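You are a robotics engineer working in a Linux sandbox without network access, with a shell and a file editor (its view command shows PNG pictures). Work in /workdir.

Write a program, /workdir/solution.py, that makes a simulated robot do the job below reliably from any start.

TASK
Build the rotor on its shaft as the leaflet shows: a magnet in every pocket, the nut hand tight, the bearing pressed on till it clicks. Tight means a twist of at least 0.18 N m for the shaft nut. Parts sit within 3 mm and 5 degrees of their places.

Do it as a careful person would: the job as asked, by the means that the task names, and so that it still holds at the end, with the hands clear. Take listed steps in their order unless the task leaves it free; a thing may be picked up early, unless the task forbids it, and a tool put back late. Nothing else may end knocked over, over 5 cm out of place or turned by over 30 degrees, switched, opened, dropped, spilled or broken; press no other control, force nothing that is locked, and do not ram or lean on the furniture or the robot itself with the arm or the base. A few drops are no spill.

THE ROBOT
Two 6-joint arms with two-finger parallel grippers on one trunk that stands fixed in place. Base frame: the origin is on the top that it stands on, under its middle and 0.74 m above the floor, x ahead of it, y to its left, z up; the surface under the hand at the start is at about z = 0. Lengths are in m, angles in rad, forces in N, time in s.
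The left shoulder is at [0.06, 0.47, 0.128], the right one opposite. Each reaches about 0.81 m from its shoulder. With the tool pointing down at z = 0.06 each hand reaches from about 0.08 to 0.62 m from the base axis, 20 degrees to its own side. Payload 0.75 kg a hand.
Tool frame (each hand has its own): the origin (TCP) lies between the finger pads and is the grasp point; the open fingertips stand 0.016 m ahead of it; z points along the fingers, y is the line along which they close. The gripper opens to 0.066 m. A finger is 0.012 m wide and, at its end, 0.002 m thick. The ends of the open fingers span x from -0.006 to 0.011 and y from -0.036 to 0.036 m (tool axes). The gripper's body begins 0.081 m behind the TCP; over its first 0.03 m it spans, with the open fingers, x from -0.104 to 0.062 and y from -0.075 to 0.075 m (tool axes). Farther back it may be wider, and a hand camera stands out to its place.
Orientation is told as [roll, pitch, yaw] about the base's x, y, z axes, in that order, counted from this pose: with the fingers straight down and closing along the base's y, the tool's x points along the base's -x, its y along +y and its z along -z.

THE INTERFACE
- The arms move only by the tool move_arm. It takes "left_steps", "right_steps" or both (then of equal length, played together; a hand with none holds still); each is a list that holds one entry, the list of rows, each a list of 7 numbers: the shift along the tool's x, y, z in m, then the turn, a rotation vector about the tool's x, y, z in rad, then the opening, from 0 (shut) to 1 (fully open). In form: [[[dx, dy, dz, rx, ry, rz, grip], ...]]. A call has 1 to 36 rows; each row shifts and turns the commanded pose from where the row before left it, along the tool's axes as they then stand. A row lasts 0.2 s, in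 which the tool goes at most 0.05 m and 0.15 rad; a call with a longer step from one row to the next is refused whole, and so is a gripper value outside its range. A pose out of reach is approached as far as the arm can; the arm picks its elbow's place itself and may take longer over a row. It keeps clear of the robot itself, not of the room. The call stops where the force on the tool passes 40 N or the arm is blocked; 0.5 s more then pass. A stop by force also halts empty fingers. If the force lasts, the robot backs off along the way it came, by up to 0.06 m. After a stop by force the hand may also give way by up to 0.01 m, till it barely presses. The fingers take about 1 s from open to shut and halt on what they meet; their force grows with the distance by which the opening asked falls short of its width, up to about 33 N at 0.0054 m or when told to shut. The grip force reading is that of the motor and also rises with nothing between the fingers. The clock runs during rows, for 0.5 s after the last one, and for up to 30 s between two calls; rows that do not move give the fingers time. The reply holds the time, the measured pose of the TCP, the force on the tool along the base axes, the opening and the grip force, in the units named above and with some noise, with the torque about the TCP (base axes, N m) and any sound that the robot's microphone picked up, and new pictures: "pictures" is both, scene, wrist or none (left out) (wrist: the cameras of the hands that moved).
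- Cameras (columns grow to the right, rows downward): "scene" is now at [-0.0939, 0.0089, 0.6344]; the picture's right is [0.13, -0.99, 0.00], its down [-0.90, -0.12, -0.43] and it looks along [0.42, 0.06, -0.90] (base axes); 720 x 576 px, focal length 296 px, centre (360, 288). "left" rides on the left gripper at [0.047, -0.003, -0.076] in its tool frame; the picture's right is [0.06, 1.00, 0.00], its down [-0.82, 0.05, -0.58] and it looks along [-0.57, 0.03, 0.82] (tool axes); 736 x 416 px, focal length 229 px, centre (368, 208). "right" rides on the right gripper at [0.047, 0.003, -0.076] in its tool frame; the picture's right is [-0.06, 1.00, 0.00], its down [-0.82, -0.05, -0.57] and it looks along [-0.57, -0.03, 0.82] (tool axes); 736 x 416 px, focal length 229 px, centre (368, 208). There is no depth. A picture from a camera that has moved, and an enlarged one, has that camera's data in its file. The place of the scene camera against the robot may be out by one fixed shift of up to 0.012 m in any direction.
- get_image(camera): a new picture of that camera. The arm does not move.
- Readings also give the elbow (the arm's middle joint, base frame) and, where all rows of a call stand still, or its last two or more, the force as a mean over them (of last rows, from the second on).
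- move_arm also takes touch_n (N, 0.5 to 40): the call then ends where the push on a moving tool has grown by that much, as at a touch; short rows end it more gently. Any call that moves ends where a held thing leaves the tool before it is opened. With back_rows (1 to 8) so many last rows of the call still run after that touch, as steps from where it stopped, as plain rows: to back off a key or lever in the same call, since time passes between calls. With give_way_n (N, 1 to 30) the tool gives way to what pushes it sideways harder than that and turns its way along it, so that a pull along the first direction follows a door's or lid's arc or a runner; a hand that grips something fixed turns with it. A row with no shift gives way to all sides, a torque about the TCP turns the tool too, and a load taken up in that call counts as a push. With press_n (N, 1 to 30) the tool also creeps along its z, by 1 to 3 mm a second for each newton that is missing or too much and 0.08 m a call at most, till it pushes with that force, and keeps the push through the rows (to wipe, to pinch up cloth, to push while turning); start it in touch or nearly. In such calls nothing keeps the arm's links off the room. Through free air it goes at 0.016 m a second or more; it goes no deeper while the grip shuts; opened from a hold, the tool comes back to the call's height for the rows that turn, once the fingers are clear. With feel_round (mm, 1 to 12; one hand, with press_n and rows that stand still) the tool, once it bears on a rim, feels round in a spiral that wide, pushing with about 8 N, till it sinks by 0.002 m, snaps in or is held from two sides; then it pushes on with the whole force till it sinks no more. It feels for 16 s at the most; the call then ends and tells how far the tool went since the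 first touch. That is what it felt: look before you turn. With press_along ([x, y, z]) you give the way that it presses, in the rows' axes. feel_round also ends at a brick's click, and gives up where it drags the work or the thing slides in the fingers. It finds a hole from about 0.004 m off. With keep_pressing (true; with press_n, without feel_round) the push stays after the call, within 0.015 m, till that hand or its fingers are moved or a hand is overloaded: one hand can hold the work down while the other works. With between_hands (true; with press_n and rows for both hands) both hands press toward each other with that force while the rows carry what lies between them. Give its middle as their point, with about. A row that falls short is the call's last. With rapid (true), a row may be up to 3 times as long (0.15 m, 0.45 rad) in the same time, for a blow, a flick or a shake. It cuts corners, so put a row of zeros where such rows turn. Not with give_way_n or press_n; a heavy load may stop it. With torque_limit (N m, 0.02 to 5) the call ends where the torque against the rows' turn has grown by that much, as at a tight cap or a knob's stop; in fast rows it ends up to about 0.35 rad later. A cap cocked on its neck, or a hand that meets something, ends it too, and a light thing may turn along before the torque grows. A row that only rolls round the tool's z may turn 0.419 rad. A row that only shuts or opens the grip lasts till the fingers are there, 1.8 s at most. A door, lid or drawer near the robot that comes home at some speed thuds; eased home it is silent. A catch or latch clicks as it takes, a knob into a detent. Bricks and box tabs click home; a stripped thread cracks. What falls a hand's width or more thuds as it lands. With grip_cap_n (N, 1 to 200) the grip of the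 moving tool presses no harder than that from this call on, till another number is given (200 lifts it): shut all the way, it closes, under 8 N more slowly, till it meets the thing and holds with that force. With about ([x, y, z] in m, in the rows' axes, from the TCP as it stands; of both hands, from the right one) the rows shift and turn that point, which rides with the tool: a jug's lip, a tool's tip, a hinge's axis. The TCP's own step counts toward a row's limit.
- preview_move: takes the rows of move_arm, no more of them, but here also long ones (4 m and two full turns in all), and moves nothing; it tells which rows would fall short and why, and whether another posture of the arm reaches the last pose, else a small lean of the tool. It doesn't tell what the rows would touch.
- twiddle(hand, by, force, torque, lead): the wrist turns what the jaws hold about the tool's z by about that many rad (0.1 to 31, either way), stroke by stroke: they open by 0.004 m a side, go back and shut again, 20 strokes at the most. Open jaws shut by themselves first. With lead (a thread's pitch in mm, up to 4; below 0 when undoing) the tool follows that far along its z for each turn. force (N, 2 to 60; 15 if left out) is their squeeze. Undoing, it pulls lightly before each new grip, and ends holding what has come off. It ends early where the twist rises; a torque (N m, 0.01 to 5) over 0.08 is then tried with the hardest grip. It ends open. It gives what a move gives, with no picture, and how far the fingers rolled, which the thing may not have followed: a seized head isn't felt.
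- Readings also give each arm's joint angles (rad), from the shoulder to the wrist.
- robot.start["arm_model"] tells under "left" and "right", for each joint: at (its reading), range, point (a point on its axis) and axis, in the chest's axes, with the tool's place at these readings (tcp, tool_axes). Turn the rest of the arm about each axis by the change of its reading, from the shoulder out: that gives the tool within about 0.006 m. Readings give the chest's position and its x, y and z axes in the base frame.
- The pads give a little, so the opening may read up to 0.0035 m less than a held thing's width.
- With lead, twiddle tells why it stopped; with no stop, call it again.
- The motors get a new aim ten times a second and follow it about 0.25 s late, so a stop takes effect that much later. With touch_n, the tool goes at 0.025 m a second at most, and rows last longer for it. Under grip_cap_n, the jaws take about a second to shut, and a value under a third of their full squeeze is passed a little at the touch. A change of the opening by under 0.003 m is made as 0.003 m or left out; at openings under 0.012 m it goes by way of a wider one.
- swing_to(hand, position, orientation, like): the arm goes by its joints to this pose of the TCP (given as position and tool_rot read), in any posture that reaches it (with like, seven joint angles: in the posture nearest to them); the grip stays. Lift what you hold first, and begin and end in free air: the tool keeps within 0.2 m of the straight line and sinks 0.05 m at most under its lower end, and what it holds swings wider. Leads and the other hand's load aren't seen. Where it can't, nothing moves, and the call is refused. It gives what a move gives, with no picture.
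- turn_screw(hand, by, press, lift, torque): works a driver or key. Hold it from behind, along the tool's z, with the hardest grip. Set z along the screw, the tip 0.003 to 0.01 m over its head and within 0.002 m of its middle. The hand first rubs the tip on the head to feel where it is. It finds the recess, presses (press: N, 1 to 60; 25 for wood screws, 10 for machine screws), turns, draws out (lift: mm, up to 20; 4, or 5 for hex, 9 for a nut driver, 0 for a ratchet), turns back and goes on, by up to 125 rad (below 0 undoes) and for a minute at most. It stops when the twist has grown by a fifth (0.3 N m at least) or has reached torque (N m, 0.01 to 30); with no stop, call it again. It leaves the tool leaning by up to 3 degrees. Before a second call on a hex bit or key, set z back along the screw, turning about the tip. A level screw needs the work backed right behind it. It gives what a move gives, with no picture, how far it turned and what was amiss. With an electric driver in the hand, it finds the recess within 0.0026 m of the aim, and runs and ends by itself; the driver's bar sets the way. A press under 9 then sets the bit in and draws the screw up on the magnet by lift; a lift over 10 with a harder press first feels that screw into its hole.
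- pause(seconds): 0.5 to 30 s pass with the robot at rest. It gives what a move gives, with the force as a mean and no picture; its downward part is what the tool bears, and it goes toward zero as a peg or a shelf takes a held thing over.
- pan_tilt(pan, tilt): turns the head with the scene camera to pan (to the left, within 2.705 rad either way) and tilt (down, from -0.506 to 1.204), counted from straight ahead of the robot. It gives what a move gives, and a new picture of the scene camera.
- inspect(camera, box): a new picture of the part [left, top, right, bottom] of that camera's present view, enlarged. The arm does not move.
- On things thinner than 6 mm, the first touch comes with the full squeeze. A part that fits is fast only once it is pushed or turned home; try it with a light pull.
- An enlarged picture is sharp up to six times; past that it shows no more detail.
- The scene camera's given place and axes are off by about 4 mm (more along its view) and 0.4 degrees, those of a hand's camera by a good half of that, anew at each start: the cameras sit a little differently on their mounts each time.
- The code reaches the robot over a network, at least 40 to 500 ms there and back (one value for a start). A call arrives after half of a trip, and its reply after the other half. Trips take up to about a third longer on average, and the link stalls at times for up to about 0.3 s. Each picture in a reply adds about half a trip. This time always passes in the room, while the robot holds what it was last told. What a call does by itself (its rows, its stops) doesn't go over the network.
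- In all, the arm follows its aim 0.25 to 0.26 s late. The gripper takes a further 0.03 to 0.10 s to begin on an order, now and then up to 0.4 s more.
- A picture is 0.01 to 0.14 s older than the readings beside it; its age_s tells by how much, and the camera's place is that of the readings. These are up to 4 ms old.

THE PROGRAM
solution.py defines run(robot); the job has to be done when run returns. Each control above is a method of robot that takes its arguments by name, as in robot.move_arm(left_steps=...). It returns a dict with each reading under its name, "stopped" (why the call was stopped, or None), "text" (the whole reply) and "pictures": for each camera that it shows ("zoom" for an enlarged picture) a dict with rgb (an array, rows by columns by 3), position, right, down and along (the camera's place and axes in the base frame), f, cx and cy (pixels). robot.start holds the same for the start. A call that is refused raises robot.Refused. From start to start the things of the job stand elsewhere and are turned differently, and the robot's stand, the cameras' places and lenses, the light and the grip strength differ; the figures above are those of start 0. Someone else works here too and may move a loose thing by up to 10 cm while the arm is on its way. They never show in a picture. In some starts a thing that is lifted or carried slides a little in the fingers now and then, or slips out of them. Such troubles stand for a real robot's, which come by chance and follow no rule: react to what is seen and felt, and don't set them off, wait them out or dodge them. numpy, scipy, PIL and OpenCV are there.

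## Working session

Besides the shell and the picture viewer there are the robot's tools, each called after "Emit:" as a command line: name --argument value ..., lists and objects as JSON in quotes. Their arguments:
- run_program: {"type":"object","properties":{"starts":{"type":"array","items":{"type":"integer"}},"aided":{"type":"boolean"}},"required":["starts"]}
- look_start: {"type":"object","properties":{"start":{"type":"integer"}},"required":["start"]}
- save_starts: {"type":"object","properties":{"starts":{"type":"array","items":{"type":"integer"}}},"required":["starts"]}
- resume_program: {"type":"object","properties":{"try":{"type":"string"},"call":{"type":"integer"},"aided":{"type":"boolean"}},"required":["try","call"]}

Start 0 reads:
time_s: 0.0
left_position: [0.3965, 0.4708, 0.2706]
left_tool_rot: [-0.002, 0.014, 0.0]
left_wrist_force: [0.3, 0.1, 0.4]
left_ft_torque: [0.01, -0.04, -0.02]
left_finger_gap: 0.066
left_gripper_force: 0.0
left_joint angles: [-0.003, -0.058, 0.0, 1.497, 0.002, 1.717, -0.003]
left_elbow: [0.1021, 0.47, 0.4311]
right_position: [0.3127, -0.2768, 0.2775]
right_tool_rot: [-0.007, 0.012, 0.003]
right_wrist_force: [0.1, 0.1, 0.9]
right_ft_torque: [0.01, -0.01, 0.01]
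right_finger_gap: 0.066
right_gripper_force: 0.0
right_joint angles: [0.653, -0.117, 0.0, 1.539, 0.003, 1.733, 0.649]
right_elbow: [0.0791, -0.4552, 0.433]
chest position: [-0.0, -0.0, 0.1281]
chest axes: [[1.0, 0.0, 0.0], [0.0, 1.0, 0.0], [0.0, 0.0, 1.0]]
head pan, tilt: [0.134, 1.129]
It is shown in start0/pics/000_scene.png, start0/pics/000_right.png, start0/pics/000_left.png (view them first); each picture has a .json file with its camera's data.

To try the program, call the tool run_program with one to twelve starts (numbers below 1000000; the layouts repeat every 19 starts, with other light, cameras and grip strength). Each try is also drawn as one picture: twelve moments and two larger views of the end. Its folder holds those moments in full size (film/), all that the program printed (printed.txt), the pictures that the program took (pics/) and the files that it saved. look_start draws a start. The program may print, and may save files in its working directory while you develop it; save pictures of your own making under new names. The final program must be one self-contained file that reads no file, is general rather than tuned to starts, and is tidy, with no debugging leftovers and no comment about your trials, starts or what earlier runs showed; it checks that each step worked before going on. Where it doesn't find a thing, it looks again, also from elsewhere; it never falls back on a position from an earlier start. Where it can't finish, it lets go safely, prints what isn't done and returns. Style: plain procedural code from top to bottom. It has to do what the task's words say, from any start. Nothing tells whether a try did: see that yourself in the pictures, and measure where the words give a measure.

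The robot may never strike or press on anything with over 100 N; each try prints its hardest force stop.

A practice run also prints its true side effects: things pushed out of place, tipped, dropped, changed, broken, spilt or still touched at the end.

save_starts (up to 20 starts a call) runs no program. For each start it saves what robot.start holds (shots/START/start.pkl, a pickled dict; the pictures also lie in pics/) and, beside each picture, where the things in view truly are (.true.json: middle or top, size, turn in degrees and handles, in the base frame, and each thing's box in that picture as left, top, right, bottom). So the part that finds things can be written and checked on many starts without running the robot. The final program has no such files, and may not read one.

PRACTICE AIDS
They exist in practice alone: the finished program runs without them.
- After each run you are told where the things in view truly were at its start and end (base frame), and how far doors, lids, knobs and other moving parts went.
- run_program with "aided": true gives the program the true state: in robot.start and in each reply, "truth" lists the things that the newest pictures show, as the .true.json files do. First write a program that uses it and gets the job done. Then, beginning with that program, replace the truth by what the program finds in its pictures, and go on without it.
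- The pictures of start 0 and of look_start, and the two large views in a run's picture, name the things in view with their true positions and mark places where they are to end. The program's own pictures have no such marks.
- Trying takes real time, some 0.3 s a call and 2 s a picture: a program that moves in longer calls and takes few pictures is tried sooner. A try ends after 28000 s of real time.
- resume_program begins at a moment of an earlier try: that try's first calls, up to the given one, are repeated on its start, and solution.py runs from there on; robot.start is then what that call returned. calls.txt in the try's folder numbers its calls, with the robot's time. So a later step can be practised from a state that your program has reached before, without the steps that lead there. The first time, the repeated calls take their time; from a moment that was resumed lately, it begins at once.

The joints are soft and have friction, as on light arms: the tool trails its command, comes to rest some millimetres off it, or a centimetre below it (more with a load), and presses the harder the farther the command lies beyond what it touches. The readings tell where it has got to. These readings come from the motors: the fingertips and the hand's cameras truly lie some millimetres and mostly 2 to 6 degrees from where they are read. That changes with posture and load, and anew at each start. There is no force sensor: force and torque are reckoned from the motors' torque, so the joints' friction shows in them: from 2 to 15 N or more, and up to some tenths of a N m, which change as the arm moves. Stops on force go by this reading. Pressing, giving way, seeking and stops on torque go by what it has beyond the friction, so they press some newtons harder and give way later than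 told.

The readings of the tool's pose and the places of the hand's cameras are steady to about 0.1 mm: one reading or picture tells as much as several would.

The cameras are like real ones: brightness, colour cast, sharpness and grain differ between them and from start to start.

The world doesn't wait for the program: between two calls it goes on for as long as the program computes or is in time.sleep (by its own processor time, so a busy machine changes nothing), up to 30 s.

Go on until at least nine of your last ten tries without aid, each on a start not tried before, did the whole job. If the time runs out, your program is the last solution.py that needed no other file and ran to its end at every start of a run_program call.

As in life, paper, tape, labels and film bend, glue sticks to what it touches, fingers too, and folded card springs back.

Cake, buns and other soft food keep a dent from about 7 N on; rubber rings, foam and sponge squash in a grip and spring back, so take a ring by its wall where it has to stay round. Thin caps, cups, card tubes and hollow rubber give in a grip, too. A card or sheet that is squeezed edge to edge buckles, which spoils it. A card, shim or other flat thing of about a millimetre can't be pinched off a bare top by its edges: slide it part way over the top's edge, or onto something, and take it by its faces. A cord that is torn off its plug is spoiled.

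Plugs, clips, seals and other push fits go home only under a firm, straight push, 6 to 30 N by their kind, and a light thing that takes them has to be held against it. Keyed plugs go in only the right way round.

```bash
cd /workdir; ls -laR . | head -50; cat start0/pics/*.json; nproc; free -g; python3 -c "import sys, cv2, scipy, numpy; print(sys.version, cv2.__version__, scipy.__version__, numpy.__version__)"; pip list 2>/dev/null
```

```text
.:
total 16
drwxr-xr-x  4 agent agent 4096 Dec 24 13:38 .
drwxr-xr-x 22 root  root  4096 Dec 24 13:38 ..
drwxr-xr-x  2 agent agent 4096 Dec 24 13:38 pics
drwxr-xr-x  3 agent agent 4096 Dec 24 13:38 start0

./pics:
total 8
drwxr-xr-x 2 agent agent 4096 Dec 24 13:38 .
drwxr-xr-x 4 agent agent 4096 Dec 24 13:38 ..

./start0:
total 12
drwxr-xr-x 3 agent agent 4096 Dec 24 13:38 .
drwxr-xr-x 4 agent agent 4096 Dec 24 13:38 ..
drwxr-xr-x 2 agent agent 4096 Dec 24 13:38 pics

./start0/pics:
total 1448
drwxr-xr-x 2 agent agent   4096 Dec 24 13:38 .
drwxr-xr-x 3 agent agent   4096 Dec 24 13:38 ..
-rw-r--r-- 1 agent agent    196 Jan  1  1970 000_left.json
-rw-r--r-- 1 agent agent 461173 Jan  1  1970 000_left.png
-rw-r--r-- 1 agent agent    200 Jan  1  1970 000_right.json
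-rw-r--r-- 1 agent agent 411985 Jan  1  1970 000_right.png
-rw-r--r-- 1 agent agent    199 Jan  1  1970 000_scene.json
-rw-r--r-- 1 agent agent 582334 Jan  1  1970 000_scene.png
{"position": [0.351, 0.4693, 0.3454], "right": [-0.062, 0.9981, -0.0015], "down": [0.8239, 0.052, 0.5644], "along": [0.5635, 0.0337, -0.8255], "f": 229.4, "cx": 368.0, "cy": 208.0, "age_s": 0.042}{"position": [0.2665, -0.2749, 0.3541], "right": [0.0552, 0.9985, -0.0074], "down": [0.8233, -0.0414, 0.5661], "along": [0.565, -0.0374, -0.8243], "f": 229.4, "cx": 368.0, "cy": 208.0, "age_s": 0.044}{"position": [-0.0939, 0.0089, 0.6344], "right": [0.1347, -0.9909, 0.0], "down": [-0.8959, -0.1218, -0.4273], "along": [0.4234, 0.0576, -0.9041], "f": 296.3, "cx": 360.0, "cy": 288.0, "age_s": 0.035}2
               total        used        free      shared  buff/cache   available
Mem:               3           0           3           0           0           3
Swap:              0           0           0
3.13.15 (main, Aug  5 2026, 12:25:43) [GCC 15.3.0] 4.12.0 1.16.1 2.3.5
```

View /workdir/start0/pics/000_scene.png

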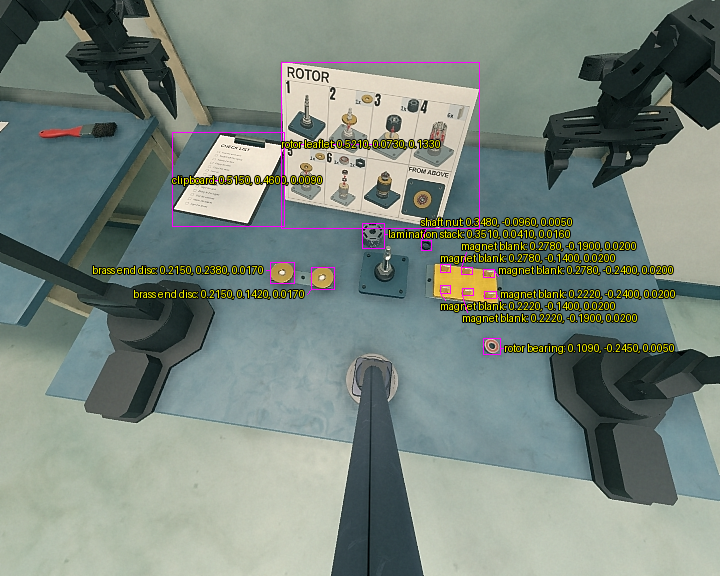

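View /workdir/start0/pics/000_right.png

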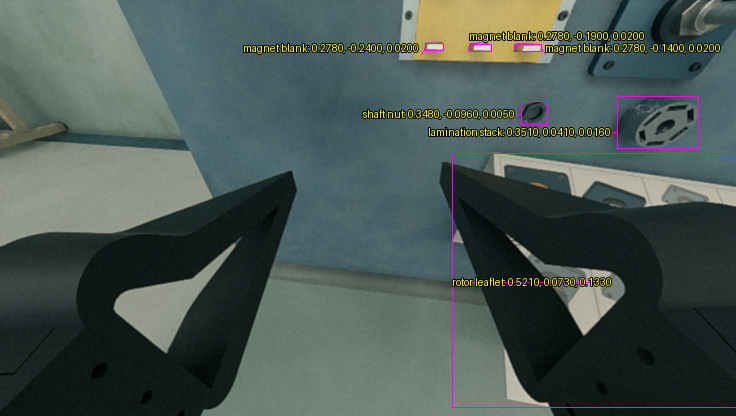

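View /workdir/start0/pics/000_left.png

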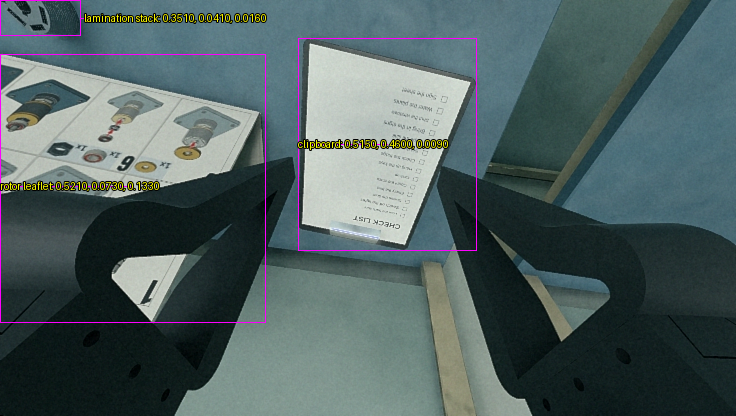

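Emit:
save_starts --starts '[0,1,2,3,4,5,6,7,8,9,10,11,12,13,14,15,16,17,18]'

```text
shots/0: start.pkl, pics/000_scene.true.json, pics/000_right.true.json, pics/000_left.true.json
shots/1: start.pkl, pics/000_scene.true.json, pics/000_right.true.json, pics/000_left.true.json
shots/2: start.pkl, pics/000_scene.true.json, pics/000_right.true.json, pics/000_left.true.json
shots/3: start.pkl, pics/000_scene.true.json, pics/000_right.true.json, pics/000_left.true.json
shots/4: start.pkl, pics/000_scene.true.json, pics/000_right.true.json, pics/000_left.true.json
shots/5: start.pkl, pics/000_scene.true.json, pics/000_right.true.json, pics/000_left.true.json
shots/6: start.pkl, pics/000_scene.true.json, pics/000_right.true.json, pics/000_left.true.json
shots/7: start.pkl, pics/000_scene.true.json, pics/000_right.true.json, pics/000_left.true.json
shots/8: start.pkl, pics/000_scene.true.json, pics/000_right.true.json, pics/000_left.true.json
shots/9: start.pkl, pics/000_scene.true.json, pics/000_right.true.json, pics/000_left.true.json
shots/10: start.pkl, pics/000_scene.true.json, pics/000_right.true.json, pics/000_left.true.json
shots/11: start.pkl, pics/000_scene.true.json, pics/000_right.true.json, pics/000_left.true.json
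shots/12: start.pkl, pics/000_scene.true.json, pics/000_right.true.json, pics/000_left.true.json
shots/13: start.pkl, pics/000_scene.true.json, pics/000_right.true.json, pics/000_left.true.json
shots/14: start.pkl, pics/000_scene.true.json, pics/000_right.true.json, pics/000_left.true.json
shots/15: start.pkl, pics/000_scene.true.json, pics/000_right.true.json, pics/000_left.true.json
shots/16: start.pkl, pics/000_scene.true.json, pics/000_right.true.json, pics/000_left.true.json
shots/17: start.pkl, pics/000_scene.true.json, pics/000_right.true.json, pics/000_left.true.json
shots/18: start.pkl, pics/000_scene.true.json, pics/000_right.true.json, pics/000_left.true.json
```

```bash
cd /workdir; cat > solution.py <<'EOF'
import numpy as np
from PIL import Image
def run(robot):
    print(robot.start.keys())
    print(robot.start['text'])
    print(robot.start['arm_model'])
    for t in robot.start.get('truth', []): print(t)
    boxes = [(280,55,480,235),(280,65,380,150),(370,75,480,165),(280,140,380,225),(370,145,470,235),(340,210,440,310),(415,245,515,315),(255,245,345,305),(465,325,520,370)]
    for i,b in enumerate(boxes):
        r = robot.inspect(camera='scene', box=list(b))
        print(r['text'])
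        p = r['pictures']['zoom']
        print({k:v for k,v in p.items() if k!='rgb'}, p['rgb'].shape)
EOF
```

```text
(no output)
```

Emit:
run_program --starts '[0]' --aided true

```text
start 0: the program ran to its end; ended at 5 s after 9 calls; force stops 0; side effects: none; picture: runs/002_start0/film.png
truly, at the start (base frame, m): lamination stack middle [0.351, 0.041, 0.016], turned 68.0 degrees; brass end disc middle [0.215, 0.142, 0.017], turned -120.0 degrees; brass end disc middle [0.215, 0.238, 0.017], turned -40.0 degrees; magnet blank middle [0.222, -0.14, 0.02], turned -90.0 degrees; magnet blank middle [0.222, -0.19, 0.02], turned -90.0 degrees; magnet blank middle [0.222, -0.24, 0.02], turned -90.0 degrees; magnet blank middle [0.278, -0.14, 0.02], turned -90.0 degrees; magnet blank middle [0.278, -0.19, 0.02], turned -90.0 degrees; magnet blank middle [0.278, -0.24, 0.02], turned -90.0 degrees; shaft nut middle [0.348, -0.096, 0.005], turned 174.0 degrees; rotor bearing middle [0.109, -0.245, 0.005], turned -10.0 degrees; clipboard middle [0.515, 0.46, 0.009], turned -95.0 degrees; rotor leaflet middle [0.521, 0.073, 0.133], turned -95.0 degrees
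truly, at the end (base frame, m): lamination stack middle [0.351, 0.041, 0.016], turned 68.0 degrees; brass end disc middle [0.215, 0.142, 0.017], turned -120.0 degrees; brass end disc middle [0.215, 0.238, 0.017], turned -40.0 degrees; magnet blank middle [0.222, -0.14, 0.02], turned -90.0 degrees; magnet blank middle [0.222, -0.19, 0.02], turned -90.0 degrees; magnet blank middle [0.222, -0.24, 0.02], turned -90.0 degrees; magnet blank middle [0.278, -0.14, 0.02], turned -90.0 degrees; magnet blank middle [0.278, -0.19, 0.02], turned -90.0 degrees; magnet blank middle [0.278, -0.24, 0.02], turned -90.0 degrees; shaft nut middle [0.348, -0.096, 0.005], turned 174.0 degrees; rotor bearing middle [0.109, -0.245, 0.005], turned -10.0 degrees; clipboard middle [0.515, 0.46, 0.009], turned -95.0 degrees; rotor leaflet middle [0.521, 0.073, 0.133], turned -95.0 degrees
g': array([ 0.4234,  0.0576, -0.9041]), 'f': 948.3, 'cx': 296.0, 'cy': 745.6, 'age_s': 0.032} (576, 720, 3)
6.78 times; it has an f, cx and cy of its own
{'position': array([-0.0939,  0.0089,  0.6344]), 'right': array([ 0.1347, -0.9909,  0.    ]), 'down': array([-0.8959, -0.1218, -0.4273]), 'along': array([ 0.4234,  0.0576, -0.9041]), 'f': 2008.1, 'cx': 563.3, 'cy': 1511.2, 'age_s': 0.042} (576, 720, 3)
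6.40 times; it has an f, cx and cy of its own
{'position': array([-0.0939,  0.0089,  0.6344]), 'right': array([ 0.1347, -0.9909,  0.    ]), 'down': array([-0.8959, -0.1218, -0.4273]), 'along': array([ 0.4234,  0.0576, -0.9041]), 'f': 1896.5, 'cx': -56.0, 'cy': 1363.2, 'age_s': 0.032} (576, 720, 3)
6.78 times; it has an f, cx and cy of its own
{'position': array([-0.0939,  0.0089,  0.6344]), 'right': array([ 0.1347, -0.9909,  0.    ]), 'down': array([-0.8959, -0.1218, -0.4273]), 'along': array([ 0.4234,  0.0576, -0.9041]), 'f': 2008.1, 'cx': 563.3, 'cy': 1002.9, 'age_s': 0.052} (576, 720, 3)
6.40 times; it has an f, cx and cy of its own
{'position': array([-0.0939,  0.0089,  0.6344]), 'right': array([ 0.1347, -0.9909,  0.    ]), 'down': array([-0.8959, -0.1218, -0.4273]), 'along': array([ 0.4234,  0.0576, -0.9041]), 'f': 1896.5, 'cx': -24.0, 'cy': 915.2, 'age_s': 0.042} (576, 720, 3)
5.76 times; it has an f, cx and cy of its own
{'position': array([-0.0939,  0.0089,  0.6344]), 'right': array([ 0.1347, -0.9909,  0.    ]), 'down': array([-0.8959, -0.1218, -0.4273]), 'along': array([ 0.4234,  0.0576, -0.9041]), 'f': 1706.9, 'cx': 187.2, 'cy': 449.3, 'age_s': 0.032} (576, 720, 3)
7.20 times; it has an f, cx and cy of its own
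{'position': array([-0.0939,  0.0089,  0.6344]), 'right': array([ 0.1347, -0.9909,  0.    ]), 'down': array([-0.8959, -0.1218, -0.4273]), 'along': array([ 0.4234,  0.0576, -0.9041]), 'f': 2133.6, 'cx': -396.0, 'cy': 345.6, 'age_s': 0.042} (576, 720, 3)
8.00 times; it has an f, cx and cy of its own
{'position': array([-0.0939,  0.0089,  0.6344]), 'right': array([ 0.1347, -0.9909,  0.    ]), 'down': array([-0.8959, -0.1218, -0.4273]), 'along': array([ 0.4234,  0.0576, -0.9041]), 'f': 2370.7, 'cx': 840.0, 'cy': 392.0, 'age_s': 0.028} (576, 720, 3)
12.80 times; it has an f, cx and cy of its own
{'position': array([-0.0939,  0.0089,  0.6344]), 'right': array([ 0.1347, -0.9909,  0.    ]), 'down': array([-0.8959, -0.1218, -0.4273]), 'along': array([ 0.4234,  0.0576, -0.9041]), 'f': 3793.1, 'cx': -1336.0, 'cy': -473.6, 'age_s': 0.032} (576, 720, 3)
```

```bash
cd /workdir; ls -R runs/002_start0; head -c 9000 runs/002_start0/printed.txt; cat shots/0/pics/000_scene.true.json
```

```text
runs/002_start0:
calls.txt
film
film.png
pics
printed.txt
solution.py

runs/002_start0/film:
00_0s.png
01_0s.png
02_0s.png
03_0s.png
04_0s.png
05_0s.png
06_5s.png
07_5s.png
08_5s.png
09_5s.png
10_5s.png
11_5s.png

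runs/002_start0/pics:
000_left.json
000_left.png
000_right.json
000_right.png
000_scene.json
000_scene.png
001_zoom.json
001_zoom.png
002_zoom.json
002_zoom.png
003_zoom.json
003_zoom.png
004_zoom.json
004_zoom.png
005_zoom.json
005_zoom.png
006_zoom.json
006_zoom.png
007_zoom.json
007_zoom.png
008_zoom.json
008_zoom.png
009_zoom.json
009_zoom.png
dict_keys(['stopped', 'text', 'time_s', 'left_position', 'left_tool_rot', 'left_wrist_force', 'left_ft_torque', 'left_finger_gap', 'left_gripper_force', 'left_joint angles', 'left_elbow', 'right_position', 'right_tool_rot', 'right_wrist_force', 'right_ft_torque', 'right_finger_gap', 'right_gripper_force', 'right_joint angles', 'right_elbow', 'chest position', 'chest axes', 'head pan, tilt', 'truth', 'pictures', 'arm_model'])
time_s: 0.0
left_position: [0.3965, 0.4708, 0.2706]
left_tool_rot: [-0.002, 0.014, 0.0]
left_wrist_force: [0.3, 0.1, 0.4]
left_ft_torque: [0.01, -0.04, -0.02]
left_finger_gap: 0.066
left_gripper_force: 0.0
left_joint angles: [-0.003, -0.058, 0.0, 1.497, 0.002, 1.717, -0.003]
left_elbow: [0.1021, 0.47, 0.4311]
right_position: [0.3127, -0.2768, 0.2775]
right_tool_rot: [-0.007, 0.012, 0.003]
right_wrist_force: [0.1, 0.1, 0.9]
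right_ft_torque: [0.01, -0.01, 0.01]
right_finger_gap: 0.066
right_gripper_force: 0.0
right_joint angles: [0.653, -0.117, 0.0, 1.539, 0.003, 1.733, 0.649]
right_elbow: [0.0791, -0.4552, 0.433]
chest position: [-0.0, -0.0, 0.1281]
chest axes: [[1.0, 0.0, 0.0], [0.0, 1.0, 0.0], [0.0, 0.0, 1.0]]
head pan, tilt: [0.134, 1.129]
{'left': {'at': [-0.00332, -0.05847, 0.0, 1.49767, 0.00175, 1.71705, -0.00349], 'range': [[-3.05433, 3.05433], [-1.81514, 1.22173], [0.0, 0.0], [0.03491, 3.10669], [-3.05433, 3.05433], [-1.8326, 2.19911], [-3.05433, 3.05433]], 'point': [[0.06, 0.47, -0.048], [0.06, 0.47, 0.0], [0.06, 0.47, 0.0], [0.1019, 0.4701, 0.303], [0.3002, 0.4708, 0.3292], [0.3993, 0.4711, 0.3423], [0.3978, 0.4709, 0.2376]], 'axis': [[0.0, 0.0, -1.0], [-0.0033, 1.0, 0.0], [0.0, 0.0, 0.0], [-0.0033, 1.0, 0.0], [-0.9914, -0.0033, -0.1311], [-0.0031, 1.0, -0.0017], [0.0146, 0.0018, 0.9999]], 'slides': [False, False, False, False, False, False, False], 'tcp': [0.3965, 0.4708, 0.1426], 'tool_axes': [[-0.9999, -0.0005, 0.0138], [-0.0005, 1.0, -0.0018], [-0.0138, -0.0018, -0.9999]]}, 'right': {'at': [0.65188, -0.11676, 0.0, 1.5399, 0.00297, 1.73276, 0.64856], 'range': [[-3.05433, 3.05433], [-1.81514, 1.22173], [0.0, 0.0], [0.03491, 3.10669], [-3.05433, 3.05433], [-1.8326, 2.19911], [-3.05433, 3.05433]], 'point': [[0.06, -0.47, -0.048], [0.06, -0.47, 0.0], [0.06, -0.47, 0.0], [0.0792, -0.4553, 0.3049], [0.2365, -0.3353, 0.3343], [0.3151, -0.2753, 0.349], [0.3137, -0.2759, 0.2443]], 'axis': [[0.0, 0.0, 1.0], [-0.6067, 0.7949, 0.0], [0.0, 0.0, 0.0], [-0.6067, 0.7949, 0.0], [0.7863, 0.6001, 0.1471], [-0.6071, 0.7946, 0.0029], [-0.0132, -0.0065, -0.9999]], 'slides': [False, False, False, False, False, False, False], 'tcp': [0.3126, -0.2766, 0.1493], 'tool_axes': [[-0.9999, -0.003, 0.0124], [-0.0031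, 1.0, -0.0064], [-0.0124, -0.0065, -0.9999]]}}
{'name': 'lamination stack', 'centre': [0.351, 0.041, 0.016], 'size': [0.054, 0.054, 0.032], 'yaw': 68.0, 'tilt': 0, 'foot_top_z': [0.0, 0.032]}
{'name': 'brass end disc', 'centre': [0.215, 0.142, 0.017], 'size': [0.054, 0.054, 0.006], 'yaw': -120.0, 'tilt': 0, 'foot_top_z': [0.014, 0.02]}
{'name': 'brass end disc', 'centre': [0.215, 0.238, 0.017], 'size': [0.054, 0.054, 0.006], 'yaw': -40.0, 'tilt': 0, 'foot_top_z': [0.014, 0.02]}
{'name': 'magnet blank', 'centre': [0.222, -0.14, 0.02], 'size': [0.017, 0.005, 0.032], 'yaw': -90.0, 'tilt': 0, 'foot_top_z': [0.004, 0.036]}
{'name': 'magnet blank', 'centre': [0.222, -0.19, 0.02], 'size': [0.017, 0.005, 0.032], 'yaw': -90.0, 'tilt': 0, 'foot_top_z': [0.004, 0.036]}
{'name': 'magnet blank', 'centre': [0.222, -0.24, 0.02], 'size': [0.017, 0.005, 0.032], 'yaw': -90.0, 'tilt': 0, 'foot_top_z': [0.004, 0.036]}
{'name': 'magnet blank', 'centre': [0.278, -0.14, 0.02], 'size': [0.017, 0.005, 0.032], 'yaw': -90.0, 'tilt': 0, 'foot_top_z': [0.004, 0.036]}
{'name': 'magnet blank', 'centre': [0.278, -0.19, 0.02], 'size': [0.017, 0.005, 0.032], 'yaw': -90.0, 'tilt': 0, 'foot_top_z': [0.004, 0.036]}
{'name': 'magnet blank', 'centre': [0.278, -0.24, 0.02], 'size': [0.017, 0.005, 0.032], 'yaw': -90.0, 'tilt': 0, 'foot_top_z': [0.004, 0.036]}
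{'name': 'shaft nut', 'centre': [0.348, -0.096, 0.005], 'size': [0.028, 0.024, 0.009], 'yaw': 174.0, 'tilt': 0, 'foot_top_z': [0.0, 0.009]}
{'name': 'rotor bearing', 'centre': [0.109, -0.245, 0.005], 'size': [0.032, 0.032, 0.01], 'yaw': -10.0, 'tilt': 0, 'foot_top_z': [0.0, 0.01]}
{'name': 'clipboard', 'centre': [0.515, 0.46, 0.009], 'size': [0.228, 0.32, 0.018], 'yaw': -95.0, 'tilt': 0, 'foot_top_z': [0.0, 0.018]}
{'name': 'rotor leaflet', 'centre': [0.521, 0.073, 0.133], 'size': [0.42, 0.193, 0.265], 'yaw': -95.0, 'tilt': 0, 'foot_top_z': [0.0, 0.265]}
3.20 times; it has an f, cx and cy of its own
{'position': array([-0.0939,  0.0089,  0.6344]), 'right': array([ 0.1347, -0.9909,  0.    ]), 'down': array([-0.8959, -0.1218, -0.4273]), 'along': array([ 0.4234,  0.0576, -0.9041]), 'f': 948.3, 'cx': 296.0, 'cy': 745.6, 'age_s': 0.032} (576, 720, 3)
6.78 times; it has an f, cx and cy of its own
{'position': array([-0.0939,  0.0089,  0.6344]), 'right': array([ 0.1347, -0.9909,  0.    ]), 'down': array([-0.8959, -0.1218, -0.4273]), 'along': array([ 0.4234,  0.0576, -0.9041]), 'f': 2008.1, 'cx': 563.3, 'cy': 1511.2, 'age_s': 0.042} (576, 720, 3)
6.40 times; it has an f, cx and cy of its own
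{'position': array([-0.0939,  0.0089,  0.6344]), 'right': array([ 0.1347, -0.9909,  0.    ]), 'down': array([-0.8959, -0.1218, -0.4273]), 'along': array([ 0.4234,  0.0576, -0.9041]), 'f': 1896.5, 'cx': -56.0, 'cy': 1363.2, 'age_s': 0.032} (576, 720, 3)
6.78 times; it has an f, cx and cy of its own
{'position': array([-0.0939,  0.0089,  0.6344]), 'right': array([ 0.1347, -0.9909,  0.    ]), 'down': array([-0.8959, -0.1218, -0.4273]), 'along': array([ 0.4234,  0.0576, -0.9041]), 'f': 2008.1, 'cx': 563.3, 'cy': 1002.9, 'age_s': 0.052} (576, 720, 3)
6.40 times; it has an f, cx and cy of its own
{'position': array([-0.0939,  0.0089,  0.6344]), 'right': array([ 0.1347, -0.9909,  0.    ]), 'down': array([-0.8959, -0.1218, -0.4273]), 'along': array([ 0.4234,  0.0576, -0.9041]), 'f': 1896.5, 'cx': -24.0, 'cy': 915.2, 'age_s': 0.042} (576, 720, 3)
5.76 times; it has an f, cx and cy of its own
{'position': array([-0.0939,  0.0089,  0.6344]), 'right': array([ 0.1347, -0.9909,  0.    ]), 'down': array([-0.8959, -0.1218, -0.4273]), 'along': array([ 0.4234,  0.0576, -0.9041]), 'f': 1706.9, 'cx': 187.2, 'cy': 449.3, 'age_s': 0.032} (576, 720, 3)
7.20 times; it has an f, cx and cy of its own
{'position': array([-0.0939,  0.0089,  0.6344]), 'right': array([ 0.1347, -0.9909,  0.    ]), 'down': array([-0.8959, -0.1218, -0.4273]), 'along': array([ 0.4234,  0.0576, -0.9041]), 'f': 2133.6, 'cx': -396.0, 'cy': 345.6, 'age_s': 0.042} (576, 720, 3)
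8.00 times; it has an f, cx and cy of its own
{'position': array([-0.0939,  0.0089,  0.6344]), 'right': array([ 0.1347, -0.9909,  0.    ]), 'down': array([-0.8959, -0.1218, -0.4273]), 'along': array([ 0.4234,  0.0576, -0.9041]), 'f': 2370.7, 'cx': 840.0, 'cy': 392.0, 'age_s': 0.028} (576, 720, 3)
12.80 times; it has an f, cx and cy of its own
{'position': array([-0.0939,  0.0089,  0.6344]), 'right': array([ 0.1347, -0.9909,  0.    ]), 'down': array([-0.8959, -0.1218, -0.4273]), 'along': array([ 0.4234,  0.0576, -0.9041]), 'f': 3793.1, 'cx': -1336.0, 'cy': -473.6, 'age_s': 0.032} (576, 720, 3)
{"time_s": 0.0, "things": [{"name": "lamination stack", "centre": [0.351, 0.041, 0.016], "size": [0.054, 0.054, 0.032], "yaw": 68.0, "tilt": 0, "foot_top_z": [0.0, 0.032], "box": [362, 223, 384, 248]}, {"name": "brass end disc", "centre": [0.215, 0.142, 0.017], "size": [0.054, 0.054, 0.006], "yaw": -120.0, "tilt": 0, "foot_top_z": [0.014, 0.02], "box": [311, 267, 334, 289]}, {"name": "brass end disc", "centre": [0.215, 0.238, 0.017], "size": [0.054, 0.054, 0.006], "yaw": -40.0, "tilt": 0, "foot_top_z": [0.014, 0.02], "box": [270, 262, 294, 283]}, {"name": "magnet blank", "centre": [0.222, -0.14, 0.02], "size": [0.017, 0.005, 0.032], "yaw": -90.0, "tilt": 0, "foot_top_z": [0.004, 0.036], "box": [440, 285, 450, 293]}, {"name": "magnet blank", "centre": [0.222, -0.19, 0.02], "size": [0.017, 0.005, 0.032], "yaw": -90.0, "tilt": 0, "foot_top_z": [0.004, 0.036], "box": [462, 288, 473, 295]}, {"name": "magnet blank", "centre": [0.222, -0.24, 0.02], "size": [0.017, 0.005, 0.032], "yaw": -90.0, "tilt": 0, "foot_top_z": [0.004, 0.036], "box": [484, 291, 496, 298]}, {"name": "magnet blank", "centre": [0.278, -0.14, 0.02], "size": [0.017, 0.005, 0.032], "yaw": -90.0, "tilt": 0, "foot_top_z": [0.004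, 0.036], "box": [440, 264, 450, 272]}, {"name": "magnet blank", "centre": [0.278, -0.19, 0.02], "size": [0.017, 0.005, 0.032], "yaw": -90.0, "tilt": 0, "foot_top_z": [0.004, 0.036], "box": [461, 267, 472, 274]}, {"name": "magnet blank", "centre": [0.278, -0.24, 0.02], "size": [0.017, 0.005, 0.032], "yaw": -90.0, "tilt": 0, "foot_top_z": [0.004, 0.036], "box": [483, 269, 494, 277]}, {"name": "shaft nut", "centre": [0.348, -0.096, 0.005], "size": [0.028, 0.024, 0.009], "yaw": 174.0, "tilt": 0, "foot_top_z": [0.0, 0.009], "box": [421, 240, 431, 250]}, {"name": "rotor bearing", "centre": [0.109, -0.245, 0.005], "size": [0.032, 0.032, 0.01], "yaw": -10.0, "tilt": 0, "foot_top_z": [0.0, 0.01], "box": [483, 338, 500, 354]}, {"name": "clipboard", "centre": [0.515, 0.46, 0.009], "size": [0.228, 0.32, 0.018], "yaw": -95.0, "tilt": 0, "foot_top_z": [0.0, 0.018], "box": [172, 132, 284, 226]}, {"name": "rotor leaflet", "centre": [0.521, 0.073, 0.133], "size": [0.42, 0.193, 0.265], "yaw": -95.0, "tilt": 0, "foot_top_z": [0.0, 0.265], "box": [281, 62, 479, 228]}]}
```

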